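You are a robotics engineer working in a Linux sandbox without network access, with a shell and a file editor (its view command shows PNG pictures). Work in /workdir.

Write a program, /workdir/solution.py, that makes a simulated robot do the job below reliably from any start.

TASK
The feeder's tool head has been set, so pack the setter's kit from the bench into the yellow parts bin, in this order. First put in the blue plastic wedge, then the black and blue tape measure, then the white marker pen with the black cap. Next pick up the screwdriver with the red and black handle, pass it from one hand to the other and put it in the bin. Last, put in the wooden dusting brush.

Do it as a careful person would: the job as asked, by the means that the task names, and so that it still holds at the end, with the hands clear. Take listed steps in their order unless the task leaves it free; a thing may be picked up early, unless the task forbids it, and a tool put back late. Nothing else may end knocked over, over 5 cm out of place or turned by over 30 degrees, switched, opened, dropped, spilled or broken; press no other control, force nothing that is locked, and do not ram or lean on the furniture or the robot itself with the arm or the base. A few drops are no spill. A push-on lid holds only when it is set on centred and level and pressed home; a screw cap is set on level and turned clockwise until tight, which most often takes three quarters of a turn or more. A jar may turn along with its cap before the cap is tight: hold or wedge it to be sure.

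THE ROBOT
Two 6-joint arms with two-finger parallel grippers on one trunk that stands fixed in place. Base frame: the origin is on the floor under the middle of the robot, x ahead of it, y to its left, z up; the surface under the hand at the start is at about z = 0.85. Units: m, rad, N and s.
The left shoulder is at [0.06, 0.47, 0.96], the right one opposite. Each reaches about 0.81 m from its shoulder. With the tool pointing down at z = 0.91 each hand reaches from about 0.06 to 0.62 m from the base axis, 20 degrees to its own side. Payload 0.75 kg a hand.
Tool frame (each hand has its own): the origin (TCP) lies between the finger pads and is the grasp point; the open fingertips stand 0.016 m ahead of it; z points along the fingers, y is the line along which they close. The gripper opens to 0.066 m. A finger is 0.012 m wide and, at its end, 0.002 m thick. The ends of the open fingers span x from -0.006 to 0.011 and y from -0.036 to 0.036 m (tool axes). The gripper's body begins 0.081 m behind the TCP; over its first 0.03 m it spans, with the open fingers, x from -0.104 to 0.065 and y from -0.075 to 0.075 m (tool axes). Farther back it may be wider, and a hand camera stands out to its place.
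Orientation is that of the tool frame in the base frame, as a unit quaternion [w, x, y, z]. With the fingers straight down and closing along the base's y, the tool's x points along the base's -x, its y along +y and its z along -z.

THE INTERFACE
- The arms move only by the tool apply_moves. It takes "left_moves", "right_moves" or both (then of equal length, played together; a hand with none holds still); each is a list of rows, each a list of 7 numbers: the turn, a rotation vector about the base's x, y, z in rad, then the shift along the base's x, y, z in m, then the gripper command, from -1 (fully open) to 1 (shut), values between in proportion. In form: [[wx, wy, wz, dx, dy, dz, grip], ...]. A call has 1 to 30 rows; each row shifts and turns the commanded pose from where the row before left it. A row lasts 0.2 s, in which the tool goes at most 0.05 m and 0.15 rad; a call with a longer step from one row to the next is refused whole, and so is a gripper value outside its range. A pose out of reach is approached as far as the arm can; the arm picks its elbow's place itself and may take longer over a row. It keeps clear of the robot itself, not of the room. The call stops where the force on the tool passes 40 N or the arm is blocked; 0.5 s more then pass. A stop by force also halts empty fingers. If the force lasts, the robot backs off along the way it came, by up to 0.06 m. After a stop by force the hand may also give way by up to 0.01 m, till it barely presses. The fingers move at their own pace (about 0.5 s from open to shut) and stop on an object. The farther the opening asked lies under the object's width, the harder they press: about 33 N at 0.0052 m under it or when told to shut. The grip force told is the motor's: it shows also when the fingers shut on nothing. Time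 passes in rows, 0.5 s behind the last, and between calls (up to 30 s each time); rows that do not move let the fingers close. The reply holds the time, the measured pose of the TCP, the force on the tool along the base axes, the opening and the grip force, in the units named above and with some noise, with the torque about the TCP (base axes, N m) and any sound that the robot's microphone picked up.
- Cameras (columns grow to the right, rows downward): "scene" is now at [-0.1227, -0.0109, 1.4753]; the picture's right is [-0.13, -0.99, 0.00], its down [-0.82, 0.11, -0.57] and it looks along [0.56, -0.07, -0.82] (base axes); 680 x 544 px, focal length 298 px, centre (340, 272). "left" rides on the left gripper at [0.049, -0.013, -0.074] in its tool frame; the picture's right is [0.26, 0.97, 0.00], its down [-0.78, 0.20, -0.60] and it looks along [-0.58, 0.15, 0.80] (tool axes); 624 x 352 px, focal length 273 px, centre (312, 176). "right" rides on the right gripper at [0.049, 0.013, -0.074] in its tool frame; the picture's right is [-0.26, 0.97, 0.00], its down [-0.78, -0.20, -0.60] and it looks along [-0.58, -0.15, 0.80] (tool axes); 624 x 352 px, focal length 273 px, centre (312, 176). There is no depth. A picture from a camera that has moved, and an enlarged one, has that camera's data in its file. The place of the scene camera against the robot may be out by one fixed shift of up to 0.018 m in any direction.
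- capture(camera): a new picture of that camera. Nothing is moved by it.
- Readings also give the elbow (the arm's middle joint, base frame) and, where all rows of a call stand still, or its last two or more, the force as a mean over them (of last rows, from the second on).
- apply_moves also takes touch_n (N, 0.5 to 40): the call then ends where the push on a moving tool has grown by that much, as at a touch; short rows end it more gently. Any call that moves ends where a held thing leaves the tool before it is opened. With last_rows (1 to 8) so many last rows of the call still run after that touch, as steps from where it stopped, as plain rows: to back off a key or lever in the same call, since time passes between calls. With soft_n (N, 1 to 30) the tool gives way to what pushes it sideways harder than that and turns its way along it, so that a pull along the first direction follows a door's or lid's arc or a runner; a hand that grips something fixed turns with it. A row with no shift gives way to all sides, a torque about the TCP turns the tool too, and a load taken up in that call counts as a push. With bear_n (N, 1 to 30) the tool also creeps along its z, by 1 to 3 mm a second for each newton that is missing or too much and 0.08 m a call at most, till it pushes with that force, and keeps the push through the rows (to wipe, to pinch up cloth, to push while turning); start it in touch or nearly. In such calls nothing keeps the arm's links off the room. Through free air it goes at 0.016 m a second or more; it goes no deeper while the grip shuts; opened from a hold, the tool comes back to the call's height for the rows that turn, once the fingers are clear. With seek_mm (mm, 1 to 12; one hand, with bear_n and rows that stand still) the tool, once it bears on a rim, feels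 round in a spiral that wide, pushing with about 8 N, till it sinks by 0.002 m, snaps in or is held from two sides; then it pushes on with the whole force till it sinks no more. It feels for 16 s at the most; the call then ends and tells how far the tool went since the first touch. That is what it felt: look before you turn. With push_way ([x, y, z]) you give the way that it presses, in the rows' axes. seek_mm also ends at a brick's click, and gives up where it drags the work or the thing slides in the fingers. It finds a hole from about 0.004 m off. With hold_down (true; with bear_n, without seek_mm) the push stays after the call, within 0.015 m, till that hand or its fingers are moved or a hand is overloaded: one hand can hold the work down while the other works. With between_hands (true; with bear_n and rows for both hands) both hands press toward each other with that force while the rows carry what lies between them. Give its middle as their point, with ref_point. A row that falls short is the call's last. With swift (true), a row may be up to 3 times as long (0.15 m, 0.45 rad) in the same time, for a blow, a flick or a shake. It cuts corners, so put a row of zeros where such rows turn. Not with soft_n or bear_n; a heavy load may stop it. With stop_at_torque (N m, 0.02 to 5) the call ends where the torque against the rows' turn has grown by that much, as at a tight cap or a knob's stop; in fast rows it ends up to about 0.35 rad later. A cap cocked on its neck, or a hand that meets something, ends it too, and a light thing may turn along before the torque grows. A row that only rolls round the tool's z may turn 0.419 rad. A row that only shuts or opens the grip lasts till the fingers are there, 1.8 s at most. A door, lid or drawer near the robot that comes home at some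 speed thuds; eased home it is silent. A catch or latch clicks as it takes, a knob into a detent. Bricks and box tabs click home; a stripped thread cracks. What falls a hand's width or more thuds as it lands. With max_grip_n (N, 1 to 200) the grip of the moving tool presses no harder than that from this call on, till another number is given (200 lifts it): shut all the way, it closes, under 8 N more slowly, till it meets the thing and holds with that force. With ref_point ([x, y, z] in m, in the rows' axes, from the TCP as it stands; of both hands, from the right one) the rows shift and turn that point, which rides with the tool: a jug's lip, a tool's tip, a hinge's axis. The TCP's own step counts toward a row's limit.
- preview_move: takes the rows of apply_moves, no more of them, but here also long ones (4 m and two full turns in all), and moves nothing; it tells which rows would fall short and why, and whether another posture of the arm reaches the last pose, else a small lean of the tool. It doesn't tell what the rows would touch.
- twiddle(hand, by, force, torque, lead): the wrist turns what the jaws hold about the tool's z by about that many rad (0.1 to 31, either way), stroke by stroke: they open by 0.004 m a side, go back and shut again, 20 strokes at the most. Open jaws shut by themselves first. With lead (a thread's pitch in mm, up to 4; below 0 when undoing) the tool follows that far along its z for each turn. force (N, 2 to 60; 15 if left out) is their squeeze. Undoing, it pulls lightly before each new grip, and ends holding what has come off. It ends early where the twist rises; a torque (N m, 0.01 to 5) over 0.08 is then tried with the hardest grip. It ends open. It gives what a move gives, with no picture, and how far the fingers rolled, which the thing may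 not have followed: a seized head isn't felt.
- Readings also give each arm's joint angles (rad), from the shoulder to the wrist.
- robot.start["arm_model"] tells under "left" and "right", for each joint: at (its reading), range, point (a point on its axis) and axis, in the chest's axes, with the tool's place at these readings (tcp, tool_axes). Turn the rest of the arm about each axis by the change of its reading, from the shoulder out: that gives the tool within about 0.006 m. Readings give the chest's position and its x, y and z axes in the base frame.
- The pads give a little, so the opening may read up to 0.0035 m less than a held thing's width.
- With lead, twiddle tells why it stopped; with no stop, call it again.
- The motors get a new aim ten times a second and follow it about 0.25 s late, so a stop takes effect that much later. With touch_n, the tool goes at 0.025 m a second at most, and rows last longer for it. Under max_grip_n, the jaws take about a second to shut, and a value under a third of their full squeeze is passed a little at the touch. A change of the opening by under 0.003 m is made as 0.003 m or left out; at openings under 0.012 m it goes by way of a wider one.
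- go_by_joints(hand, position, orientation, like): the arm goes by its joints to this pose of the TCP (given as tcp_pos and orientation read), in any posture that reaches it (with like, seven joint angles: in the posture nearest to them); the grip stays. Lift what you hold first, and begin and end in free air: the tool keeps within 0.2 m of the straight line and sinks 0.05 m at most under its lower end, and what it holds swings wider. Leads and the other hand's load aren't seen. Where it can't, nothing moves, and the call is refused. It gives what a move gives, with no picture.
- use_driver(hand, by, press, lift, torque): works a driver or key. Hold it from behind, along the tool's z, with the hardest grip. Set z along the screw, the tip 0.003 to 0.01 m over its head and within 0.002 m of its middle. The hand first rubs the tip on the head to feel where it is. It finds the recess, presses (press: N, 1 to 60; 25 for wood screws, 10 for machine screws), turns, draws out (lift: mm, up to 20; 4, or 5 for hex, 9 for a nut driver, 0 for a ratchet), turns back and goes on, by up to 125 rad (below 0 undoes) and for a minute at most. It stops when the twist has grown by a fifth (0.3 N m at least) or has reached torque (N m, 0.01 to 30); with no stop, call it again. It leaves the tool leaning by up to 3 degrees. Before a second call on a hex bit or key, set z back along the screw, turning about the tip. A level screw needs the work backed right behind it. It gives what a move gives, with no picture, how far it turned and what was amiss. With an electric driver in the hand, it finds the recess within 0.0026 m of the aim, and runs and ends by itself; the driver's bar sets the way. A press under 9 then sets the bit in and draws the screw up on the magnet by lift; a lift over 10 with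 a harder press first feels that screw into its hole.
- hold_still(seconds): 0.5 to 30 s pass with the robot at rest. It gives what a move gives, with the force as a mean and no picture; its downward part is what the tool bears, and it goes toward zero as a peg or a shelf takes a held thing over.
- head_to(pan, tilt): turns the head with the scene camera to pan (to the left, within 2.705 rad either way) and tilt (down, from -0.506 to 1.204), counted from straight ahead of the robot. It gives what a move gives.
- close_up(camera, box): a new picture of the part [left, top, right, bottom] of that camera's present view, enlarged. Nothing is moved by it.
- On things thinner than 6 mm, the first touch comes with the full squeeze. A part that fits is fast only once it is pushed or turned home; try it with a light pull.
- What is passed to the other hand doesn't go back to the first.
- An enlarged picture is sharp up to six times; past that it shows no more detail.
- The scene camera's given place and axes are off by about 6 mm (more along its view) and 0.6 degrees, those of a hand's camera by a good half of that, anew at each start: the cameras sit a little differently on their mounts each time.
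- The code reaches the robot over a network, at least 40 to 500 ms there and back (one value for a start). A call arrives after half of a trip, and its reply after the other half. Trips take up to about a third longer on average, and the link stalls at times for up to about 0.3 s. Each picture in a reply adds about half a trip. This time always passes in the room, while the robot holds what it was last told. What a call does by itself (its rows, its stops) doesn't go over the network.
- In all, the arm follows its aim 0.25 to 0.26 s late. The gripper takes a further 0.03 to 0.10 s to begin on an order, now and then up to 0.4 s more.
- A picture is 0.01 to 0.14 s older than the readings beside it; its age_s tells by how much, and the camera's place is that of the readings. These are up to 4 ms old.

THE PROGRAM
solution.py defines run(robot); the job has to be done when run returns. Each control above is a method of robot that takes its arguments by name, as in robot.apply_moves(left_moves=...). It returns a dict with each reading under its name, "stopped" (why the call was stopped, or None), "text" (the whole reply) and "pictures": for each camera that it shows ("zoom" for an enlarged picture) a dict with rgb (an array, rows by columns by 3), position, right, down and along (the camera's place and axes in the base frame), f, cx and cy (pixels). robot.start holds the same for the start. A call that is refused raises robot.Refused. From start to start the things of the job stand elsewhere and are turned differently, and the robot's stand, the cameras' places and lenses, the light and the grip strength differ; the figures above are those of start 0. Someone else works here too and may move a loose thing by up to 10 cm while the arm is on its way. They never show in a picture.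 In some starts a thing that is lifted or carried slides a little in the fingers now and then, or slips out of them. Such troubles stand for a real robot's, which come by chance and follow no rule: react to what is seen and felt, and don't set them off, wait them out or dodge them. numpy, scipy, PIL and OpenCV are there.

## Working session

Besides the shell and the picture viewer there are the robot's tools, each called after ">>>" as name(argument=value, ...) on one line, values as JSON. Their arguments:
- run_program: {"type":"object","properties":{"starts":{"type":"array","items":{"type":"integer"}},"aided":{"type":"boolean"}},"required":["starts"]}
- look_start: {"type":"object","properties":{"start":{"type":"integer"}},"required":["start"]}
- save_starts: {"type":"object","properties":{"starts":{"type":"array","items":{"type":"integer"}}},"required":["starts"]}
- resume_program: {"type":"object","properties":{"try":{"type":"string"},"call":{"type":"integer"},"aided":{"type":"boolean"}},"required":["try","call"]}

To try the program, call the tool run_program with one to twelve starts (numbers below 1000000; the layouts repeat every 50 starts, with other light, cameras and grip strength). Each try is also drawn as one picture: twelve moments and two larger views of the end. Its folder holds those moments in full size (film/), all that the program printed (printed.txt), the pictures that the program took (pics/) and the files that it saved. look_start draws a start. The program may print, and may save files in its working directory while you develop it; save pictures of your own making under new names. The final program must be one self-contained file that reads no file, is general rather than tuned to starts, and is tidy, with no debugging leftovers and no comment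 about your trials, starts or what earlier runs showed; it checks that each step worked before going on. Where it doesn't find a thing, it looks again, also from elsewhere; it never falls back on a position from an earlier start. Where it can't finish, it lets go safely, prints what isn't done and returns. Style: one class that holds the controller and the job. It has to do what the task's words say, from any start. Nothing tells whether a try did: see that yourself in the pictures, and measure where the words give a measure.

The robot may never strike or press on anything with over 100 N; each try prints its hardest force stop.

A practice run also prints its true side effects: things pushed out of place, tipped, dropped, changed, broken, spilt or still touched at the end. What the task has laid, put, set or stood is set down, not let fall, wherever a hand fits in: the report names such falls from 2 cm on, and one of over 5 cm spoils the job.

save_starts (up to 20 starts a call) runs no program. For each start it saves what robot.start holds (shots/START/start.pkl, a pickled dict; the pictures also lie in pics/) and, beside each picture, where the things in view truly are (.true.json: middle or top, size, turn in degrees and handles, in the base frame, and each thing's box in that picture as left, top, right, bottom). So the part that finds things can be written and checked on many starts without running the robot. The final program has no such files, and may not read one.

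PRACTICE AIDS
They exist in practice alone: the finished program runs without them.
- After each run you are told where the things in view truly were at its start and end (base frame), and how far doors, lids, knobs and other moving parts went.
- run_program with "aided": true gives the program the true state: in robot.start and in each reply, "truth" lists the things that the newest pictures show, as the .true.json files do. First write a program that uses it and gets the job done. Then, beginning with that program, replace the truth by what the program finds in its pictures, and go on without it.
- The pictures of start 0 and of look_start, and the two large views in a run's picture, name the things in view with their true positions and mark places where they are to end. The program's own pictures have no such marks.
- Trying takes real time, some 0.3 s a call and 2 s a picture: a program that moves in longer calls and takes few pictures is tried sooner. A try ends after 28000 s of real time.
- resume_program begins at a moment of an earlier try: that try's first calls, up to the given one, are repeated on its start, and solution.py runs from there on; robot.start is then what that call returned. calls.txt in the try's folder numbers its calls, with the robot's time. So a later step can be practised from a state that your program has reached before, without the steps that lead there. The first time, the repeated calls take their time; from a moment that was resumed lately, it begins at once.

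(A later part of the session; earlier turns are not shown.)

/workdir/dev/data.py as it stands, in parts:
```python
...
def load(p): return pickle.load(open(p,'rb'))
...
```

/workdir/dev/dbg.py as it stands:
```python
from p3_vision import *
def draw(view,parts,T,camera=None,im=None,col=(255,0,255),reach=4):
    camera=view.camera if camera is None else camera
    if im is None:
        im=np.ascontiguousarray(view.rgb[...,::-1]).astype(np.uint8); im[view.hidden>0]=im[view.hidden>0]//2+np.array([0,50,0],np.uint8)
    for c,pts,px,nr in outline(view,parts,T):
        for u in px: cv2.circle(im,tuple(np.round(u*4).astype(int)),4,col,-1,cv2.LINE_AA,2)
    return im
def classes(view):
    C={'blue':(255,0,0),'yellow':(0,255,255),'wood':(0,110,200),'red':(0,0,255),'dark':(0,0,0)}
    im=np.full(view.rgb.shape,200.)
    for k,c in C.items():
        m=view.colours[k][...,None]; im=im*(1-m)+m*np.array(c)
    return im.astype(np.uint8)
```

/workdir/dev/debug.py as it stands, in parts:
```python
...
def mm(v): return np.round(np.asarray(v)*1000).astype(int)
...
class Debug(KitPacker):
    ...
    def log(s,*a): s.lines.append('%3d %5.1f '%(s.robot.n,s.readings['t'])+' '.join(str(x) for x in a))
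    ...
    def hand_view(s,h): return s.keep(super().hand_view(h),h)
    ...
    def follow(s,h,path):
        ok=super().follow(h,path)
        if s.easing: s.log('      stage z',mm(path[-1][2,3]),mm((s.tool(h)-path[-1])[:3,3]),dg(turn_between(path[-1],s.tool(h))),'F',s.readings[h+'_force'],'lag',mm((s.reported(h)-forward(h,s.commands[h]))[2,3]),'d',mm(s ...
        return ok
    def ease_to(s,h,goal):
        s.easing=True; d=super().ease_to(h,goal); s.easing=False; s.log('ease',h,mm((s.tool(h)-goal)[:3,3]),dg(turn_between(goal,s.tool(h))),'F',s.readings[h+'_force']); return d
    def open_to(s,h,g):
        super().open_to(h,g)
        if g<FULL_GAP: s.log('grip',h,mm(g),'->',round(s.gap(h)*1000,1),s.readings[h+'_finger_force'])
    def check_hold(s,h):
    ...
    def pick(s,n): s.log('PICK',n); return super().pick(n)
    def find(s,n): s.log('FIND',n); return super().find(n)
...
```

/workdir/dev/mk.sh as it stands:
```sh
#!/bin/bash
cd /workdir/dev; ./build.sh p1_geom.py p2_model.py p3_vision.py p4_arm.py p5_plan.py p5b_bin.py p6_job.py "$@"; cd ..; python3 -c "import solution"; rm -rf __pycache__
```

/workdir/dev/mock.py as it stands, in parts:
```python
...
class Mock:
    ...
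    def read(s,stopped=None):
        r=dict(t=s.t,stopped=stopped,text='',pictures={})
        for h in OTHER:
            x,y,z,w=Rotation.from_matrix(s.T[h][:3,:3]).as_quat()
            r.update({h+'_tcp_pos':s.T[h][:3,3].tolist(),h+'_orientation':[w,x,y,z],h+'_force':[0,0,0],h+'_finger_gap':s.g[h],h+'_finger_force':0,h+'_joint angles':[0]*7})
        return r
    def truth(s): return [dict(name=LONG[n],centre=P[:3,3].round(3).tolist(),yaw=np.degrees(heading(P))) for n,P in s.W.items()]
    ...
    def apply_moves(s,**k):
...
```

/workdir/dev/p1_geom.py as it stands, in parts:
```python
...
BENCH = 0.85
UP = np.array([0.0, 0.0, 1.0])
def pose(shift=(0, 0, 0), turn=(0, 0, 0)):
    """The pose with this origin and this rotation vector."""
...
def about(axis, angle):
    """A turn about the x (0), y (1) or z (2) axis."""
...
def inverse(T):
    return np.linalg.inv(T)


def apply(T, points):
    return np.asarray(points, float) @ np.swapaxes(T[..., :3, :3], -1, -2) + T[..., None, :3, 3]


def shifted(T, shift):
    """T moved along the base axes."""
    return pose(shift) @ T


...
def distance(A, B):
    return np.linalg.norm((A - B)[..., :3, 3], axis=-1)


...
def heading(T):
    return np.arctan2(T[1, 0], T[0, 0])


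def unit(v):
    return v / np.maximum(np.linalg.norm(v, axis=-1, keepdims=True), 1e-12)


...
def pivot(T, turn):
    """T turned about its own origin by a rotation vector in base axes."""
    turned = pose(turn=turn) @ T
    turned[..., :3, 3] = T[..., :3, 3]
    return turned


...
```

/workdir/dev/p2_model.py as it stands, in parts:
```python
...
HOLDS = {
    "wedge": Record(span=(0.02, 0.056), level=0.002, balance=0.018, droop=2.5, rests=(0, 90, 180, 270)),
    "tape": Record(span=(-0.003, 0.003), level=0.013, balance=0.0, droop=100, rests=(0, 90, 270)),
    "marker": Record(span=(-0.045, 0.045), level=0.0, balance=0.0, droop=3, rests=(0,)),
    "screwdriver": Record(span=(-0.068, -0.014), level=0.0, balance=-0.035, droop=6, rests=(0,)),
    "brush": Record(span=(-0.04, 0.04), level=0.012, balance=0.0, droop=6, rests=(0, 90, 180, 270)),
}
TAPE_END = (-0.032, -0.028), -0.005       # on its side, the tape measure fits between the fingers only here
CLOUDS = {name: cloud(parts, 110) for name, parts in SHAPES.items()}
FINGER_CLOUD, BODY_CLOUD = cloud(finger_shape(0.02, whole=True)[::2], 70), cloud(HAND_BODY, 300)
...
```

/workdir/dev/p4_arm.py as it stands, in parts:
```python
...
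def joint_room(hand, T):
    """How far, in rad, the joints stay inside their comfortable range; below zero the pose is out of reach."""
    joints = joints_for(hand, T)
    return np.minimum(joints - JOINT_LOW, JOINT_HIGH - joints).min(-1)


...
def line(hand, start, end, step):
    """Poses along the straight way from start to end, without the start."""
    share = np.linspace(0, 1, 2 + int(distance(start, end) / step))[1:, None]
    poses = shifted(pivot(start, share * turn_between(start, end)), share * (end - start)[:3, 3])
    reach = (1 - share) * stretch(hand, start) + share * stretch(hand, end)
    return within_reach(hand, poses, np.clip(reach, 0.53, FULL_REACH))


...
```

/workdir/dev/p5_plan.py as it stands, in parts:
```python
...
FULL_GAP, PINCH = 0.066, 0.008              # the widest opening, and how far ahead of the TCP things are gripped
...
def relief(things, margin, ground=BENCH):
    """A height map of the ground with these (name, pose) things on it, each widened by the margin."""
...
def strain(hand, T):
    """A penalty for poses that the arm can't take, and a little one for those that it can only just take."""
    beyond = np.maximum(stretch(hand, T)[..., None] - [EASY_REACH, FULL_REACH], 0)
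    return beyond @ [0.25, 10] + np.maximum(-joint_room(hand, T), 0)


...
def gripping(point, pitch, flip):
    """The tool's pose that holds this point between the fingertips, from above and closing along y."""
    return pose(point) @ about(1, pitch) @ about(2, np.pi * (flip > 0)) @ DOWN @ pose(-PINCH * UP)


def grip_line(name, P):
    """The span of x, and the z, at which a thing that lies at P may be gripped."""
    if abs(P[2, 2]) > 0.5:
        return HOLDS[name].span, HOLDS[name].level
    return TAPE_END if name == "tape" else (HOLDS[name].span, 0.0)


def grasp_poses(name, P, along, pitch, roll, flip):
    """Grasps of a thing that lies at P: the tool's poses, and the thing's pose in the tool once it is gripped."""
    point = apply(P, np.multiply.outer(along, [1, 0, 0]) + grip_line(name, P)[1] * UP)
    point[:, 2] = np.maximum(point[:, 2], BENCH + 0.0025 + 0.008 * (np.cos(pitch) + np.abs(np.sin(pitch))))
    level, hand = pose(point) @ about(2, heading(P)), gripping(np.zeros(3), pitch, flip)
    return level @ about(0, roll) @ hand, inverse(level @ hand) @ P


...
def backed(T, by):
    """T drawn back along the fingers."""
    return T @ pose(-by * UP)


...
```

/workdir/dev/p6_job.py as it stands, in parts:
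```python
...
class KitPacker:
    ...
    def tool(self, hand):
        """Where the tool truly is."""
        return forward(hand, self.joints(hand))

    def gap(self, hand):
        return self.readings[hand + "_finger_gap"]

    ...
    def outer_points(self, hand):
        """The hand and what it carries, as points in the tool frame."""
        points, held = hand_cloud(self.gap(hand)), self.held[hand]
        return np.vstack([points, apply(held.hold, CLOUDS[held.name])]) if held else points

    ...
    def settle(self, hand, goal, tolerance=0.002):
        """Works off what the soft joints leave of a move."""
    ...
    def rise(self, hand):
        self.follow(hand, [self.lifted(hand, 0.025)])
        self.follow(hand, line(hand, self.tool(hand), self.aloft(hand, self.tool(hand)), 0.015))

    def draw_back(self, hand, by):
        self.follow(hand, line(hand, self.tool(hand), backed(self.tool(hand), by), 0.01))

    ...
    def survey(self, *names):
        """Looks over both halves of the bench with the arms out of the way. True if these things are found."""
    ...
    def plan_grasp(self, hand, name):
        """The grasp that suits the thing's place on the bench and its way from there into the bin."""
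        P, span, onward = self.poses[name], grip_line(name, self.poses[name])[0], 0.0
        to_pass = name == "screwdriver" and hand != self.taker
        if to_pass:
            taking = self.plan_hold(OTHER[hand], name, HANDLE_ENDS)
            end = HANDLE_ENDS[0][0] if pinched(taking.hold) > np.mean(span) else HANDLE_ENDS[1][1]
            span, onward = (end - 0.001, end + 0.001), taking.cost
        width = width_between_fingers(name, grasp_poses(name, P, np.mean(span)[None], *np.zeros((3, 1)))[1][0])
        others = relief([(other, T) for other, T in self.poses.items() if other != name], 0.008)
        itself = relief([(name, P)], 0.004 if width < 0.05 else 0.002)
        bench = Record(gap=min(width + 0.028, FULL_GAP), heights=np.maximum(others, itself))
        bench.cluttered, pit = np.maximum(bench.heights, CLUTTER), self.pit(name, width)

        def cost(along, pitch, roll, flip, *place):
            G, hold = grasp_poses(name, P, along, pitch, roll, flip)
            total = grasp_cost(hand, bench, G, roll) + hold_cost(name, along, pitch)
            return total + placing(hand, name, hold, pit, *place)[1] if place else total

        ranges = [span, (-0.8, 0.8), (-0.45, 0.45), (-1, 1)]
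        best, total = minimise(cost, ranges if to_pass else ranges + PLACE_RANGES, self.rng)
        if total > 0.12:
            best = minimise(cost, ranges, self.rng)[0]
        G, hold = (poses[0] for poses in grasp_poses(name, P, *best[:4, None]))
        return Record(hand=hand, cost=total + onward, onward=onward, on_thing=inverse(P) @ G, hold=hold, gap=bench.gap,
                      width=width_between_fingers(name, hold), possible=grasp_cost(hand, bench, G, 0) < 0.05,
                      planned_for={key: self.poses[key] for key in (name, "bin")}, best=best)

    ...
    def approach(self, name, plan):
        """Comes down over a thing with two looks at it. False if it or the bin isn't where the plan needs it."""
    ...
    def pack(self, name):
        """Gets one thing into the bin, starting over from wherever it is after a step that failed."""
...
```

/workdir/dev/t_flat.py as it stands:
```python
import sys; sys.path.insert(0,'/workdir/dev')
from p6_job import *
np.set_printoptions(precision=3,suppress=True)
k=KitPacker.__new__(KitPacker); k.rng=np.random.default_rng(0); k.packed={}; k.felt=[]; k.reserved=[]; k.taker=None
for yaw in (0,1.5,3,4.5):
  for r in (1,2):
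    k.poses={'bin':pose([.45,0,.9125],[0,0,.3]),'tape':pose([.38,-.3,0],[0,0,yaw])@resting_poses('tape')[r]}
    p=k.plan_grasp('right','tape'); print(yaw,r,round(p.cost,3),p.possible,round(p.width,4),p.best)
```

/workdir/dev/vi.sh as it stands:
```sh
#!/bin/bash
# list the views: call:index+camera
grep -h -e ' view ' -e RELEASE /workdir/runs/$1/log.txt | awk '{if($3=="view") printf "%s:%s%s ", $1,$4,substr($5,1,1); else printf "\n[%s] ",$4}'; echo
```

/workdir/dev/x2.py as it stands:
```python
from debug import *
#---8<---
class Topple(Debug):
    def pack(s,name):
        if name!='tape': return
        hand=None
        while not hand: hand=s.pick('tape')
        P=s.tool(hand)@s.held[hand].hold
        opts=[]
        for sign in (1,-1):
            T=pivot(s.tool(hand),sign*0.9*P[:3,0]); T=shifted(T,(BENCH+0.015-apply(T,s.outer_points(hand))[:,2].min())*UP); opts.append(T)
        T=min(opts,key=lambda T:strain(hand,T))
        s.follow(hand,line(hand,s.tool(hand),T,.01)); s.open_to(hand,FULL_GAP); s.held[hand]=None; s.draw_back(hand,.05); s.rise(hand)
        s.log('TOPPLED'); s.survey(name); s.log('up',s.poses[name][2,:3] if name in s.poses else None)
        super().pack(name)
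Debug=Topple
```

```bash
cd /workdir; awk '$1>=51 && $1<=72' runs/022_start0/log.txt | cut -c1-150 | grep -v 'fuse \(bin\|scr\|mar\|wed\|bru\)'; dev/vi.sh 022_start0; cd dev; python3 sv.py 022_start1 18,20,22,23,27,30 2 560
```

```text
 51 113.7 view 14 scene
 51 113.7   fuse tape q0.98 sh1.00 chi0  err [-10   6] 1.2
 51 113.7   discover tape True
 51 113.7 up [ 0. -1. -0.]
 51 113.7 PLAN hold left screwdriver c15 fall 9 at -62
 51 113.7 PICK tape
 51 113.7 PLAN grasp right tape c98 True [-28] [-7.2 -0.2] [ 27 -59] [-25.5   8.2  -8. ]
 54 130.8 view 15 scene
 55 130.8 view 16 right
 55 130.8   fuse tape q0.73 sh1.00 chi1  err [-10   4] -0.1
 57 133.6 view 17 right
 57 133.6   fuse tape q0.73 sh0.99 chi1  err [-10   4] -0.3
 60 137.5       stage z 918 [-2 -1  2] [-0.2  0.2 -1. ] F [1.8, 1.4, 5.6] lag 2 d 426
 61 138.7       stage z 904 [-1 -1  1] [-0.4  0.2 -1.4] F [3.2, 2.1, 5.6] lag 1 d 421
 62 139.7       stage z 889 [-2 -2  1] [-0.4  0.1 -1.8] F [2.1, 0.0, 6.3] lag 1 d 417
 63 140.6       stage z 884 [-1 -1  2] [-0.1  0.2 -1.6] F [-12.7, -5.4, 2.0] lag -3 d 416
 64 141.6       stage z 880 [-1 -1  2] [-0.2  0.2 -1.4] F [1.9, 1.7, 5.5] lag 1 d 415
 65 142.7       stage z 875 [-2 -2  0] [-0.6  0.7 -1.7] F [-6.3, -4.5, 3.4] lag -2 d 413
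 66 143.8       stage z 875 [2 0 1] [-0.1 -0.1 -1.5] F [-10.4, -6.4, 1.7] lag -4 d 415
 67 144.8       stage z 874 [1 0 0] [-0.3  0.2 -1.5] F [15.4, 7.2, -2.2] lag -13 d 413
 67 144.8 ease right [ 0  0 -1] [-0.3  0.2 -1.5] F [15.4, 7.2, -2.2]
 68 146.6 grip right 0 -> 0.0 23.5
 71 151.1 SURVEY
6:0s 7:1s 8:2s 11:3r 14:4r 16:5r 19:6s 20:7r 22:8r 25:9s 26:10r 28:11r 41:12r 50:13s 51:14s 54:15s 55:16r 57:17r 73:18s 74:19s 
```

View /workdir/tmp/a.png

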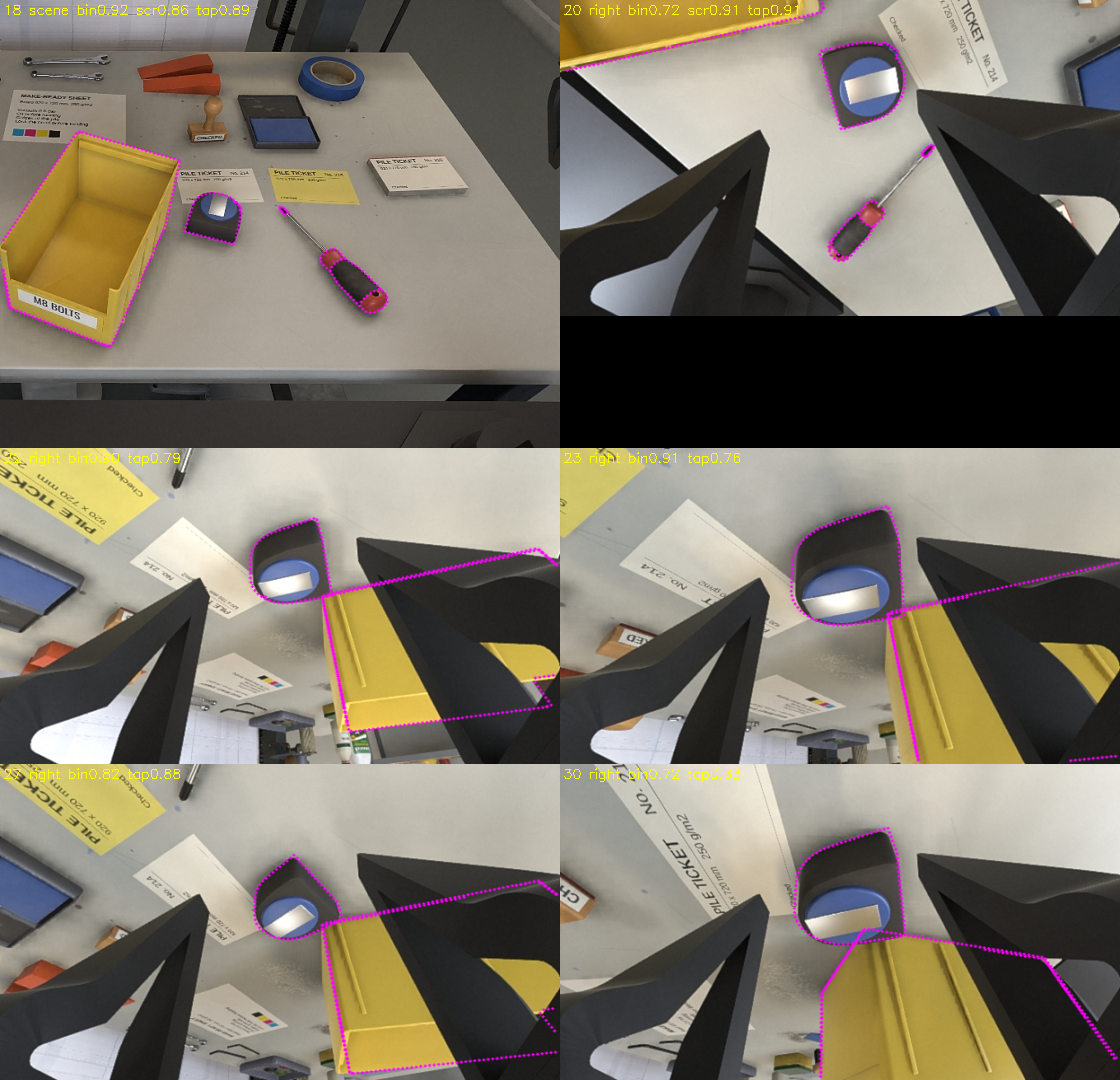

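```bash
cd /workdir/dev; python3 sv.py 022_start0 14,16,17,19 2 560; grep -h 'grip right 0\|fuse tape' ../runs/022_start3/log.txt | cut -c1-90 | sed -n 4,22p
```

```text
 35  91.3   fuse tape q0.66 sh1.00 chi5  err [-6 -3] -9.1
 40 102.7   fuse tape q0.60 sh1.00 chi429 REJECT err [-6 -3] -9.1
 40 102.7   fuse tape q0.60 sh1.00 chi0  err [-4 -4] -6.6
 44 109.2   fuse tape q0.72 sh1.00 chi1  err [-6 -3] -2.6
 46 111.3   fuse tape q0.66 sh1.00 chi1  err [-6 -2] -0.7
 56 122.8 grip right 0 -> 31.7 32.8
 66 136.6   fuse tape q1.00 sh1.00 chi0  err [-8 -1] -0.4
 70 154.7   fuse tape q0.73 sh1.00 chi1  err [-8 -2] 0.4
 72 156.8   fuse tape q0.65 sh1.00 chi0  err [-8 -2] 0.2
 81 167.2 grip right 0 -> 0.0 25.5
 87 176.3   fuse tape q0.98 sh1.00 chi22  err [  7 -18] 35.3
 91 188.2   fuse tape q0.76 sh1.00 chi147 REJECT err [  7 -18] 35.3
 91 188.2   fuse tape q0.76 sh1.00 chi0  err [-14   1] -0.1
 95 197.2   fuse tape q0.90 sh1.00 chi0  err [-14  -1] -0.3
 97 199.2   fuse tape q0.73 sh1.00 chi1  err [-13  -1] -0.3
106 208.9 grip right 0 -> 0.0 25.8
112 217.1   fuse tape q0.92 sh1.00 chi43 REJECT err [-15 -29] 41.7
112 217.1   fuse tape q0.92 sh1.00 chi0  err [-7 -3] -0.4
116 227.9   fuse tape q0.82 sh1.00 chi1  err [-9 -3] -1.5
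```

View /workdir/tmp/a.png

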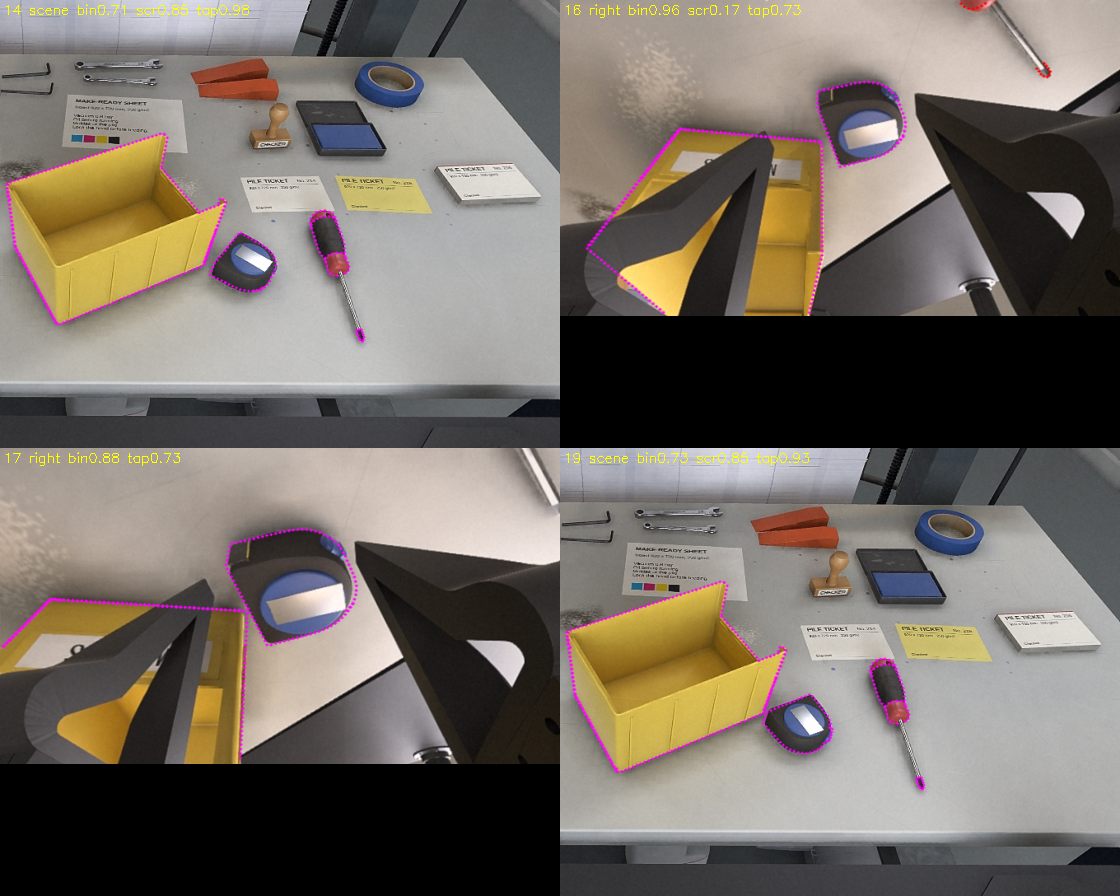

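```bash
cd /workdir/dev; python3 - <<'E'
s=open('p5_plan.py').read()
a=s.index('def grip_line'); b=s.index('    point[:, 2] = np.maximum')
s=s[:a]+'''def grasp_poses(name, P, along, pitch, roll, flip):
    """Grasps of a thing that lies at P: the tool's poses, and the thing's pose in the tool once it is gripped."""
    axis = P @ TAPE_CORNER if name == "tape" and abs(P[2, 2]) < 0.5 else shifted(P, HOLDS[name].level * P[2, 2] * UP)
    point = apply(axis, np.multiply.outer(along, [1, 0, 0]))
'''+s[b:]
s=s.replace("level, hand = pose(point) @ about(2, heading(P)),","level, hand = pose(point) @ about(2, heading(axis)),")
open('p5_plan.py','w').write(s)
s=open('p2_model.py').read()
a=s.index('TAPE_END ='); b=s.index('CLOUDS = {')
s=s[:a]+'''# Lying on its side, the tape measure fits between the fingers only aslant, across its back corner.
TAPE_CORNER = pose([-0.0215, 0, -0.011], [0, -0.47, 0])
'''+s[b:]
open('p2_model.py','w').write(s)
s=open('p6_job.py').read()
s=s.replace("grip_line(name, self.poses[name])[0]","HOLDS[name].span")
open('p6_job.py','w').write(s)
s=open('x2.py').read()
s=s.replace("T=min(opts,key=lambda T:strain(hand,T))","T=min(opts,key=lambda T:strain(hand,T)-.1*distance(T@s.held[hand].hold,s.poses['bin'])+.3*distance(backed(T,.1),s.poses['bin']))")
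s=s.replace("        super().pack(name)","        s.tries=0; super().pack(name)\n    tries=-99\n    def survey(s,*n):\n        s.tries+=1\n        if s.tries==3: raise RuntimeError('x')\n        return super().survey(*n)")
open('x2.py','w').write(s)
E
python3 t_flat.py; ./mk.sh debug.py x2.py
```

```text
0 1 0.022 True 0.0635 [-0.     0.001 -0.    -0.296 -0.026 -0.05  -2.585  0.128  0.068]
0 2 0.02 True 0.0635 [-0.001  0.013  0.002 -0.492 -0.028 -0.053  2.899  0.102 -0.045]
1.5 1 0.021 True 0.0635 [ 0.001  0.017  0.003 -0.671 -0.026 -0.05  -2.572  0.099  0.038]
1.5 2 0.02 True 0.0635 [-0.     0.003 -0.002 -0.454 -0.028 -0.053  2.906  0.118 -0.03 ]
3 1 0.021 True 0.0635 [ 0.001  0.013  0.002 -0.675 -0.025 -0.052 -2.458  0.105  0.049]
3 2 0.025 True 0.0635 [-0.002  0.184  0.007  0.274  0.018 -0.049  2.872  0.172 -0.037]
4.5 1 0.021 True 0.0635 [ 0.001  0.02  -0.001 -0.322 -0.026 -0.052 -2.457  0.092  0.053]
4.5 2 0.02 True 0.0635 [-0.001  0.    -0.003 -0.411 -0.028 -0.053  2.902  0.116 -0.042]
```

>>> run_program(starts=[3,5], aided=true)

```text
start 3: the program ran to its end; ended at 283 s after 137 calls; force stops 0; side effects: tape measure on the floor; picture: runs/023_start3/film.png
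truly, at the start (base frame, m): pile wedge middle [0.461, 0.193, 0.861], turned 12.0 degrees; parts bin middle [0.562, -0.006, 0.912], turned -107.0 degrees; tape measure middle [0.349, -0.178, 0.883], turned 138.0 degrees; marker pen middle [0.471, 0.29, 0.859], turned -28.0 degrees; cross screwdriver middle [0.5, -0.435, 0.865], turned 83.0 degrees; dusting brush middle [0.633, 0.207, 0.873], turned 79.0 degrees
truly, at the end (base frame, m): pile wedge middle [0.461, 0.193, 0.861], turned 12.0 degrees; parts bin middle [0.562, -0.006, 0.912], turned -107.0 degrees; tape measure middle [0.251, -0.211, 0.033], turned 68.0 degrees; marker pen middle [0.471, 0.29, 0.859], turned -28.0 degrees; cross screwdriver middle [0.5, -0.435, 0.865], turned 83.0 degrees; dusting brush middle [0.633, 0.207, 0.873], turned 79.0 degrees
Stopped: x. Not packed: blue wedge, tape measure, marker pen, screwdriver, dusting brush
packed 0 pick 8 lost 0 setdown 0 stop: 0 cpu 65

start 5: the program ran to its end; ended at 183 s after 124 calls; force stops 0; side effects: none; picture: runs/023_start5/film.png
truly, at the start (base frame, m): pile wedge middle [0.559, 0.401, 0.861], turned 109.0 degrees; parts bin middle [0.525, 0.027, 0.912], turned 68.0 degrees; tape measure middle [0.303, -0.287, 0.883], turned -43.0 degrees; marker pen middle [0.446, 0.284, 0.859], turned -124.0 degrees; cross screwdriver middle [0.457, -0.138, 0.865], turned 179.0 degrees; dusting brush middle [0.592, 0.223, 0.873], turned 133.0 degrees; pile ticket middle [0.58, -0.4, 0.85], its own corners [[0.545, -0.335, 0.85], [0.539, -0.461, 0.85], [0.615, -0.465, 0.85], [0.621, -0.339, 0.851]], 100% lying open; ticket pad middle [0.6, -0.57, 0.855], turned -86.0 degrees
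truly, at the end (base frame, m): pile wedge middle [0.559, 0.401, 0.861], turned 109.0 degrees; parts bin middle [0.525, 0.027, 0.912], turned 68.0 degrees; tape measure middle [0.406, -0.374, 0.866], turned -90.0 degrees; marker pen middle [0.446, 0.284, 0.859], turned -124.0 degrees; cross screwdriver middle [0.457, -0.138, 0.865], turned 179.0 degrees; dusting brush middle [0.592, 0.223, 0.873], turned 133.0 degrees
Stopped: x. Not packed: blue wedge, tape measure, marker pen, screwdriver, dusting brush
packed 0 pick 7 lost 0 setdown 0 stop: 0 cpu 38
```

```bash
cd /workdir; for k in 3 5; do echo == $k;  sed -n '/TOPPLED/,$p' runs/023_start$k/log.txt | grep 'grip\|ease\|PLAN grasp\|REJ\|LOST\|stage z 8[78]' | cut -c1-120 | head -32; done; dev/vi.sh 023_start5
```

```text
== 3
 61 134.4 PLAN grasp right tape c56 True [-1] [-17.9   0.1] [-22 -58] [-27.4  49.7 -16.1]
 61 134.4 PLAN grasp left tape c175 False [-3] [36.4 24.2] [] []
 71 162.7       stage z 888 [ 0 -1 -1] [-0.3  0.1  0.2] F [2.1, 1.3, 6.2] lag -2 d 470
 72 163.6       stage z 883 [ 0 -1 -1] [-0.3  0.1  0.1] F [2.3, 0.1, 5.6] lag -1 d 469
 73 164.6       stage z 879 [ 0 -1 -1] [-0.1  0.1  0.1] F [2.3, 1.0, 5.2] lag -2 d 467
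 74 165.4       stage z 874 [ 0 -1 -1] [-0.1  0.   0.1] F [2.4, 1.3, 6.2] lag -2 d 466
 74 165.4 ease right [ 0 -1 -1] [-0.1  0.   0.1] F [2.4, 1.3, 6.2]
 75 167.2 grip right 0 -> 0.0 25.7
 81 177.0 PLAN grasp right tape c58 True [-1] [-13.8  -0.3] [-20 -57] [-26.8  47.  -13.3]
 81 177.0 PLAN grasp left tape c187 False [-3] [34.2 25.8] [] []
 87 193.7   fuse tape q0.65 sh1.00 chi105 REJECT err [ 17 -10] 26.5
 87 193.7 PLAN grasp right tape c53 True [-2] [-27.1  -0.3] [-21 -67] [40.6 51.  39.8]
 87 193.7 PLAN grasp left tape c51 True [-2] [-32.4   4.2] [-29 -44] [-142.8   48.9    7.5]
 98 216.3       stage z 887 [-2  1 -4] [ 0.3  0.  -0.1] F [1.3, -5.5, 5.6] lag -5 d 571
 99 217.2       stage z 883 [ 0 -2  0] [ 0.  -0.1 -0.2] F [-13.7, 25.2, -0.8] lag -10 d 571
100 218.2       stage z 878 [-1  1 -1] [ 0.3 -0.  -0.2] F [15.8, -28.9, -3.0] lag -37 d 570
101 219.5       stage z 874 [-2  1 -6] [ 0.7  0.1 -0.2] F [2.0, -2.9, 5.8] lag -7 d 570
102 220.6       stage z 877 [ 0  0 -1] [ 0.2  0.1 -0.1] F [-0.6, -0.5, -8.8] lag -42 d 571
103 221.5       stage z 875 [0 1 0] [0.2 0.2 0. ] F [16.7, -28.2, -2.8] lag -36 d 571
104 222.4       stage z 874 [ 0 -1  0] [-0.1 -0.2  0.1] F [-12.4, 24.1, 0.5] lag -10 d 571
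104 222.4 ease left [ 0 -2  1] [-0.1 -0.2  0.1] F [-12.4, 24.1, 0.5]
105 224.1 grip left 0 -> 0.0 24.0
111 233.8   fuse tape q0.88 sh1.00 chi105 REJECT err [-3 28] -15.4
111 233.8 PLAN grasp right tape c56 True [1] [-21.1   0.5] [-23 -58] [-32.6  50.8 -23.3]
111 233.8 PLAN grasp left tape c309 False [0] [41.2 22.7] [] []
119 253.1 PLAN grasp right tape c57 True [0] [-18.8  -0.1] [-22 -57] [-25.3  50.7 -17.8]
119 253.1 PLAN grasp left tape c302 False [-2] [41.1 23.1] [] []
129 268.9       stage z 888 [ 0  1 -1] [ 0.3 -0.   0.3] F [0.2, 0.7, 6.9] lag -1 d 419
130 269.9       stage z 883 [ 1  0 -2] [ 0.1 -0.3 -0.1] F [1.5, 0.1, 5.0] lag -2 d 417
131 270.8       stage z 879 [ 1  0 -1] [ 0.  -0.1 -0.2] F [1.4, 1.0, 6.8] lag -1 d 416
132 271.7       stage z 874 [ 0  0 -2] [0.1 0.1 0.4] F [1.1, 0.1, 5.6] lag -2 d 415
132 271.7 ease right [ 0  0 -2] [0.1 0.1 0.4] F [1.1, 0.1, 5.6]
== 5
 50  86.7 PLAN grasp right tape c61 True [-1] [-18.   -0.5] [-23  32] [144.1  40.1 -24.7]
 61 109.2       stage z 889 [ 0 -1  2] [-0.   0.1  0.1] F [0.2, 0.8, 8.2] lag 2 d 283
 62 110.0       stage z 884 [0 0 1] [0.  0.2 0.2] F [1.1, 0.2, 8.1] lag 1 d 281
 63 110.8       stage z 879 [0 1 1] [ 0.1 -0.1  0.1] F [1.1, -0.2, 8.0] lag 1 d 279
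 64 111.7       stage z 874 [0 0 0] [0.2 0.1 0.2] F [-1.3, 1.8, 7.8] lag 0 d 278
 64 111.7 ease right [0 0 0] [0.2 0.1 0.2] F [-1.3, 1.8, 7.8]
 65 113.3 grip right 0 -> 0.0 20.6
 71 119.8   fuse tape q0.87 sh1.00 chi34 REJECT err [-34   6] 18.2
 71 119.8 PLAN grasp right tape c59 True [-2] [-21.4   0.1] [-24  33] [142.2  42.3 -27.1]
 82 133.6       stage z 889 [-2 -2  1] [0.1 0.3 0. ] F [-2.3, -0.2, 5.9] lag 1 d 316
 83 134.5       stage z 884 [-1  0  2] [ 0.4 -0.  -0.2] F [-6.8, -9.1, 2.7] lag -2 d 314
 84 135.3       stage z 879 [ 0 -1  2] [ 0.4 -0.3 -0.3] F [0.2, 0.6, 8.0] lag 1 d 313
 85 136.2       stage z 874 [0 1 3] [ 0.5 -0.2  0.2] F [-4.5, -3.5, 5.2] lag 0 d 312
 86 137.0       stage z 873 [ 0 -1  2] [ 0.3 -0.2 -0.1] F [0.7, 0.2, 6.1] lag 1 d 311
 86 137.0 ease right [ 0 -1  0] [ 0.3 -0.2 -0.1] F [0.7, 0.2, 6.1]
 87 138.9 grip right 0 -> 0.0 21.8
 93 145.4 PLAN grasp right tape c58 True [-2] [-22.3   0.1] [-23  32] [142.   42.7 -27.7]
 99 153.6   fuse tape q0.67 sh1.00 chi289 REJECT err [-53  61] 12.2
 99 153.6 PLAN grasp right tape c60 True [-1] [-21.2  -0.4] [-21  33] [141.2  42.  -27.4]
105 160.9 PLAN grasp right tape c59 True [-1] [-17.1  -0. ] [-25  32] [143.6  38.  -23.5]
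116 172.4       stage z 889 [ 0 -1  1] [ 0.  -0.1 -0. ] F [0.8, -1.0, 6.9] lag 1 d 329
117 173.3       stage z 884 [ 0 -1  1] [-0.1 -0.2  0. ] F [0.2, 1.0, 7.2] lag 1 d 328
118 174.1       stage z 879 [-1 -1  1] [-0.   0.1 -0.3] F [0.7, 1.0, 6.2] lag 1 d 326
119 174.9       stage z 874 [-1  0  0] [ 0.1 -0.  -0.2] F [1.5, 1.3, 8.4] lag 0 d 325
119 174.9 ease right [-1  0  0] [ 0.1 -0.  -0.2] F [1.5, 1.3, 8.4]
120 176.6 grip right 0 -> 0.0 21.0
6:0s 7:1s 8:2s 11:3r 14:4r 17:5r 20:6s 21:7r 23:8r 26:9s 27:10r 29:11r 41:12r 49:13s 50:14s 53:15s 54:16r 56:17r 70:18s 71:19s 74:20s 75:21r 77:22r 92:23s 93:24s 96:25s 97:26r 99:27r 102:28s 103:29r 105:30r 108:31s 109:32r 111:33r 
```

```bash
cd /workdir/dev; python3 - <<'E'
import json,glob
f=sorted(glob.glob('/workdir/shots/0/**/*scene*.true.json',recursive=True))[0]
d=json.load(open(f)); d=d['things'] if isinstance(d,dict) else d
print([x for x in d if 'tape' in x['name']])
E
cat > x3.py <<'E'
from debug import *
#---8<---
class Topple(Debug):
    def pack(s,name):
        if name!='tape': return
        hand=None
        while not hand: hand=s.pick('tape')
        P=s.tool(hand)@s.held[hand].hold
        opts=[]
        for sign in (1,-1):
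            T=pivot(s.tool(hand),sign*0.9*P[:3,0]); T=shifted(T,(BENCH+0.015-apply(T,s.outer_points(hand))[:,2].min())*UP); opts.append(T)
        T=min(opts,key=lambda T:strain(hand,T)-(T@s.held[hand].hold)[0,2]*.01)
        s.follow(hand,line(hand,s.tool(hand),T,.01)); s.open_to(hand,FULL_GAP); s.held[hand]=None; s.draw_back(hand,.05); s.rise(hand)
        s.log('TOPPLED'); s.survey(name)
        for theta,slant,edge in ((45,1,.008),(35,1,.008),(25,1,.008),(20,0,.008),(0,0,0)):
            a=np.radians(theta); B=.0342*np.array([-np.sin(a),0,np.cos(a)]); A=np.array([0 if slant else B[0],0,-.0335])
            d=unit(B-A); x=np.array([d[2],0,-d[0]])
            F=pose((A+B)/2-edge*x,[0,-np.arctan2(x[2],x[0]),0])
            for _ in range(3):
                if name not in s.poses: s.find(name)
                P=s.poses[name]; ax=P@F
                Gs=[pose(ax[:3,3])@about(2,heading(ax))@gripping(np.zeros(3),0.,np.array(f)) for f in (-1,1)]
                G=min(Gs,key=lambda G:strain(hand,G)-.001*joint_room(hand,G))
                plan=Record(hand=hand,on_thing=inverse(P)@G,planned_for={name:P})
                if s.approach(name,plan) and abs(P[2,2])<.5: break
            G=s.poses[name]@plan.on_thing
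            s.follow(hand,[shifted(G,(s.tool(hand)-G)[2,3]*UP)]); s.settle(hand,shifted(G,.035*UP),.001)
            left=s.ease_to(hand,G); s.hand_view(hand); v=len(s.views)-1
            s.readings=s.robot.apply_moves(**{hand+'_moves':[[0,0,0,0,0,0,1-2*.053/.066]]*10},max_grip_n=7); g1=s.gap(hand),s.readings[hand+'_finger_force']
            s.gaps[hand]=.053
            s.readings=s.robot.apply_moves(**{hand+'_moves':[[0,0,0,0,0,0,1-2*.053/.066]]*5},max_grip_n=200); g2=s.gap(hand),s.readings[hand+'_finger_force']
            s.hand_view(hand)
            s.follow(hand,line(hand,s.tool(hand),shifted(G,.015*UP),.005)); g3=s.gap(hand),s.readings[hand+'_finger_force']; s.hand_view(hand); s.ease_to(hand,G)
            print(theta,slant,'left',mm(left),g1,g2,g3,'views',v,'z',s.robot.truth['tape']['centre'][2])
            s.open_to(hand,FULL_GAP); s.follow(hand,line(hand,s.tool(hand),shifted(G,.07*UP),.01)); s.survey()
Debug=Topple
E
./mk.sh debug.py x3.py
```

```text
[{'name': 'tape measure', 'centre': [0.366, -0.259, 0.883], 'size': [0.072, 0.032, 0.067], 'yaw': -43.0, 'tilt': 1, 'foot_top_z': [0.85, 0.917], 'box': [395, 225, 421, 258]}]
```

>>> run_program(starts=[5], aided=true)

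```text
start 5: the program ran to its end; ended at 232 s after 189 calls; force stops 0; side effects: none; picture: runs/024_start5/film.png
truly, at the start (base frame, m): pile wedge middle [0.559, 0.401, 0.861], turned 109.0 degrees; parts bin middle [0.525, 0.027, 0.912], turned 68.0 degrees; tape measure middle [0.303, -0.287, 0.883], turned -43.0 degrees; marker pen middle [0.446, 0.284, 0.859], turned -124.0 degrees; cross screwdriver middle [0.457, -0.138, 0.865], turned 179.0 degrees; dusting brush middle [0.592, 0.223, 0.873], turned 133.0 degrees; pile ticket middle [0.58, -0.4, 0.85], its own corners [[0.545, -0.335, 0.85], [0.539, -0.461, 0.85], [0.615, -0.465, 0.85], [0.621, -0.339, 0.851]], 100% lying open; ticket pad middle [0.6, -0.57, 0.855], turned -86.0 degrees
truly, at the end (base frame, m): pile wedge middle [0.559, 0.401, 0.861], turned 109.0 degrees; parts bin middle [0.525, 0.027, 0.912], turned 68.0 degrees; tape measure middle [0.31, -0.281, 0.866], turned -34.0 degrees; marker pen middle [0.446, 0.284, 0.859], turned -124.0 degrees; cross screwdriver middle [0.457, -0.138, 0.865], turned 179.0 degrees; dusting brush middle [0.592, 0.223, 0.873], turned 133.0 degrees
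45 1 left 1 (0.0585, 4.7) (0.0581, 22.1) (0.0581, 22.4) views 18 z 0.879
35 1 left 1 (0.0602, 7.6) (0.0597, 27.6) (0.0597, 27.4) views 26 z 0.881
25 1 left 2 (0.0614, 8.7) (0.061, 28.2) (0.061, 27.9) views 34 z 0.88
20 0 left 21 (0.054, 0.0) (0.054, 0.0) (0.0545, 1.6) views 42 z 0.866
0 0 left 21 (0.0545, 0.0) (0.0545, 0.1) (0.0523, 1.4) views 50 z 0.866
packed 0 pick 2 lost 0 setdown 0 stop: 0 cpu 28
```

```bash
cd /workdir/dev; python3 - <<'E'
s=open('p2_model.py').read()
s=s.replace("pose([-0.0215, 0, -0.011], [0, -0.47, 0])","pose([-0.0174, 0, -0.0052], [0, -0.31, 0])")
open('p2_model.py','w').write(s)
s=open('p6_job.py').read()
s=s.replace('''        itself = relief([(name, P)], 0.004 if width < 0.05 else 0.002)
        bench = Record(gap=min(width + 0.028, FULL_GAP), heights=np.maximum(others, itself))
''','''        bench = Record(gap=width + 0.028, heights=np.maximum(others, relief([(name, P)], 0.004)))
''')
open('p6_job.py','w').write(s)
E
python3 t_flat.py; ./mk.sh debug.py x2.py
```

```text
0 1 0.021 True 0.0668 [ 0.001  0.019  0.003 -0.879 -0.028 -0.048 -2.743  0.071  0.029]
0 2 0.02 True 0.0668 [-0.     0.032  0.005 -0.494 -0.028 -0.049  3.039  0.062 -0.008]
1.5 1 0.02 True 0.0668 [ 0.     0.016  0.001 -0.656 -0.027 -0.05  -2.63   0.077  0.039]
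1.5 2 0.02 True 0.0668 [-0.     0.019  0.    -0.721 -0.028 -0.05   3.042  0.079 -0.012]
3 1 0.021 True 0.0668 [ 0.002  0.016  0.    -0.463 -0.028 -0.048 -2.738  0.075  0.029]
3 2 0.02 True 0.0668 [ 0.     0.025 -0.001 -0.206 -0.028 -0.049  3.048  0.072 -0.009]
4.5 1 0.02 True 0.0668 [ 0.     0.02  -0.007 -0.293 -0.027 -0.05  -2.634  0.076  0.033]
4.5 2 0.02 True 0.0668 [-0.     0.001  0.002 -0.014 -0.028 -0.049  3.035  0.098 -0.029]
```

>>> run_program(starts=[3,5,13], aided=true)

```text
start 3: the program ran to its end; ended at 232 s after 116 calls; force stops 0; side effects: none; picture: runs/025_start3/film.png
truly, at the start (base frame, m): pile wedge middle [0.461, 0.193, 0.861], turned 12.0 degrees; parts bin middle [0.562, -0.006, 0.912], turned -107.0 degrees; tape measure middle [0.349, -0.178, 0.883], turned 138.0 degrees; marker pen middle [0.471, 0.29, 0.859], turned -28.0 degrees; cross screwdriver middle [0.5, -0.435, 0.865], turned 83.0 degrees; dusting brush middle [0.633, 0.207, 0.873], turned 79.0 degrees
truly, at the end (base frame, m): pile wedge middle [0.461, 0.193, 0.861], turned 12.0 degrees; parts bin middle [0.562, -0.005, 0.912], turned -107.0 degrees; tape measure middle [0.533, 0.018, 0.87], turned 73.0 degrees; marker pen middle [0.471, 0.29, 0.859], turned -28.0 degrees; cross screwdriver middle [0.5, -0.435, 0.865], turned 83.0 degrees; dusting brush middle [0.633, 0.207, 0.873], turned 79.0 degrees
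packed 1 pick 4 lost 0 setdown 0 stop: 0 cpu 46

start 5: the program ran to its end; ended at 317 s after 172 calls; force stops 0; side effects: tape measure was dropped, not set down; tape measure was let fall 15 cm into its place; picture: runs/025_start5/film.png
truly, at the start (base frame, m): pile wedge middle [0.559, 0.401, 0.861], turned 109.0 degrees; parts bin middle [0.525, 0.027, 0.912], turned 68.0 degrees; tape measure middle [0.303, -0.287, 0.883], turned -43.0 degrees; marker pen middle [0.446, 0.284, 0.859], turned -124.0 degrees; cross screwdriver middle [0.457, -0.138, 0.865], turned 179.0 degrees; dusting brush middle [0.592, 0.223, 0.873], turned 133.0 degrees; pile ticket middle [0.58, -0.4, 0.85], its own corners [[0.545, -0.335, 0.85], [0.539, -0.461, 0.85], [0.615, -0.465, 0.85], [0.621, -0.339, 0.851]], 100% lying open; ticket pad middle [0.6, -0.57, 0.855], turned -86.0 degrees
truly, at the end (base frame, m): pile wedge middle [0.559, 0.401, 0.861], turned 109.0 degrees; parts bin middle [0.527, 0.035, 0.912], turned 70.0 degrees; tape measure middle [0.524, -0.069, 0.884], turned -37.0 degrees; marker pen middle [0.446, 0.284, 0.859], turned -124.0 degrees; cross screwdriver middle [0.457, -0.132, 0.865], turned 176.0 degrees; dusting brush middle [0.592, 0.223, 0.873], turned 133.0 degrees
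Stopped: x. Not packed: blue wedge, tape measure, marker pen, screwdriver, dusting brush
packed 0 pick 12 lost 2 setdown 0 stop: 3 cpu 81

start 13: the program ran to its end; ended at 154 s after 95 calls; force stops 0; side effects: none; picture: runs/025_start13/film.png
truly, at the start (base frame, m): pile wedge middle [0.368, 0.326, 0.861], turned 141.0 degrees; parts bin middle [0.502, -0.08, 0.912], turned -23.0 degrees; tape measure middle [0.268, -0.301, 0.883], turned -79.0 degrees; marker pen middle [0.348, 0.186, 0.859], turned 1.0 degrees; cross screwdriver middle [0.405, -0.338, 0.865], turned -125.0 degrees; dusting brush middle [0.551, 0.183, 0.873], turned -83.0 degrees
truly, at the end (base frame, m): pile wedge middle [0.368, 0.326, 0.861], turned 141.0 degrees; parts bin middle [0.502, -0.08, 0.912], turned -23.0 degrees; tape measure middle [0.508, -0.141, 0.87], turned -63.0 degrees; marker pen middle [0.348, 0.186, 0.859], turned 1.0 degrees; cross screwdriver middle [0.405, -0.338, 0.865], turned -125.0 degrees; dusting brush middle [0.551, 0.183, 0.873], turned -83.0 degrees; pile ticket middle [0.53, -0.5, 0.85], its own corners [[0.495, -0.435, 0.85], [0.489, -0.562, 0.85], [0.565, -0.566, 0.85], [0.571, -0.439, 0.851]], 100% lying open; pile ticket middle [0.53, -0.35, 0.85], its own corners [[0.49, -0.288, 0.85], [0.494, -0.415, 0.85], [0.57, -0.412, 0.851], [0.566, -0.285, 0.85]], 100% lying open; wiping cloth middle [0.567, 0.498, 0.851], its own corners [[0.461, 0.618, 0.851], [0.464, 0.381, 0.851], [0.665, 0.381, 0.851], [0.662, 0.618, 0.851]], 100% lying open
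packed 1 pick 2 lost 0 setdown 0 stop: 0 cpu 31
```

```bash
cd /workdir; for k in 3 5 13; do echo == $k;  sed -n '/TOPPLED/,$p' runs/025_start$k/log.txt | grep 'grip\|ease\|PLAN grasp\|LOST\|hold tape\|stop\|INSP\|REL' | cut -c1-110 | head -36; done; dev/vi.sh 025_start5
```

```text
== 3
 58 129.7 PLAN grasp right tape c54 True [1] [-33.4   0. ] [-27 -41] [-165.9   14.5  -10.2]
 58 129.7 PLAN grasp left tape c78 True [1] [45.8  4.1] [-18 -17] [-11.  -39.3  26.4]
 64 156.2 PLAN grasp right tape c55 True [1] [-32.3  -0.1] [-28 -41] [-166.2   13.5  -11.1]
 64 156.2 PLAN grasp left tape c95 True [1] [45.8  6.3] [-15 -12] [-13.  -41.5  29.8]
 77 179.2 ease right [-1 -1 -1] [-0.2 -0.3 -0. ] F [2.7, 0.6, 6.2]
 79 182.0 grip right 0 -> 63.4 32.8
 81 183.3 hold tape q0.71 moved [3 0 2] [-0.  -0.4 -0.1] gap 63.4 ERR [ 3 -8  1] yaw 0 slope -1/91
 83 188.4 hold tape q0.75 moved [0 0 0] [-0.   0.   0.1] gap 63.4 ERR [-3 -6 -7] yaw 0 slope -1/68
102 206.3 ease right [ 0 -1 -2] [-0.7  0.3 -0.1] F [1.9, 1.9, -11.0]
103 206.3 hold tape q0.82 moved [0 0 0] [-0.1  0.3  0.3] gap 63.4 ERR [-4 -6 -5] yaw 0 slope -15/81
104 206.3 RELEASE tape lowest 13 middle 23 balance 23
116 232.0 INSPECT tape True tap[-7 -1  1] | fell 22 tilt 90
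== 5
119 214.1 PLAN grasp right tape c68 True [-1] [-11.2  -0.1] [-20  32] [157.5  37.5 -14.5]
133 239.5 ease right [-1  0  1] [ 0.4 -0.2  0. ] F [-0.3, 0.8, 7.9]
134 241.0 grip right 0 -> 0.0 21.4
140 247.3 PLAN grasp right tape c68 True [0] [-17.4   0.1] [-18  30] [-155.1   43.2   17.7]
154 267.1 ease right [-2 -1 -1] [ 0.2 -0.4  0.1] F [2.0, 0.8, 7.5]
156 269.8 grip right 0 -> 60.2 29.0
158 271.0 hold tape q0.62 moved [0 0 0] [ 0.  -0.3 -0.1] gap 60.3 ERR [ 2  2 -1] yaw 1 slope 0/91
159 271.0    stop: stopped in row 25 (right hand): the held thing left the tool; the commanded pose is now th
172 316.8 INSPECT tape False | fell -884 tilt 178
== 13
 44  80.5 PLAN grasp right tape c19 True [2] [-1.5  0. ] [ 26 -51] [-36.7   0.7  -1. ]
 58 104.8 ease right [1 0 1] [ 0.1 -0.1  0.1] F [0.7, 2.9, 7.2]
 60 107.4 grip right 0 -> 60.9 31.6
 62 108.6 hold tape q0.82 moved [0 1 0] [-0.2 -2.2  0.1] gap 60.9 ERR [ 0 -2 -1] yaw 1 slope 2/90
 64 112.9 hold tape q0.80 moved [0 0 0] [ 0. -0.  0.] gap 60.9 ERR [-1 -3 -3] yaw -0 slope -2/77
 81 127.5 ease right [0 0 1] [-0.1 -0.1 -0.1] F [-22.5, -18.5, -1.2]
 82 127.5 hold tape q0.71 moved [-6 -1  1] [ 0.1  3.  -0.1] gap 60.9 ERR [-6 -4  0] yaw 0 slope -2/91
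 83 127.5 RELEASE tape lowest -1 middle -1 balance -1
 95 154.2 INSPECT tape True tap[ 0 -6  2] | fell 0 tilt 90
6:0s 7:1s 8:2s 11:3r 14:4r 17:5r 20:6s 21:7r 24:8s 25:9r 27:10r 29:11r 32:12s 33:13r 35:14r 38:15s 39:16r 41:17r 55:18s 56:19s 59:20s 60:21r 62:22r 65:23s 66:24r 68:25r 82:26s 83:27s 86:28s 87:29r 90:30s 91:31r 93:32r 96:33s 97:34r 99:35r 111:36r 118:37s 119:38s 122:39s 123:40r 125:41r 139:42s 140:43s 143:44s 144:45r 146:46r 158:47r 163:48s 164:49s 167:50r 170:51r 172:52s 
```

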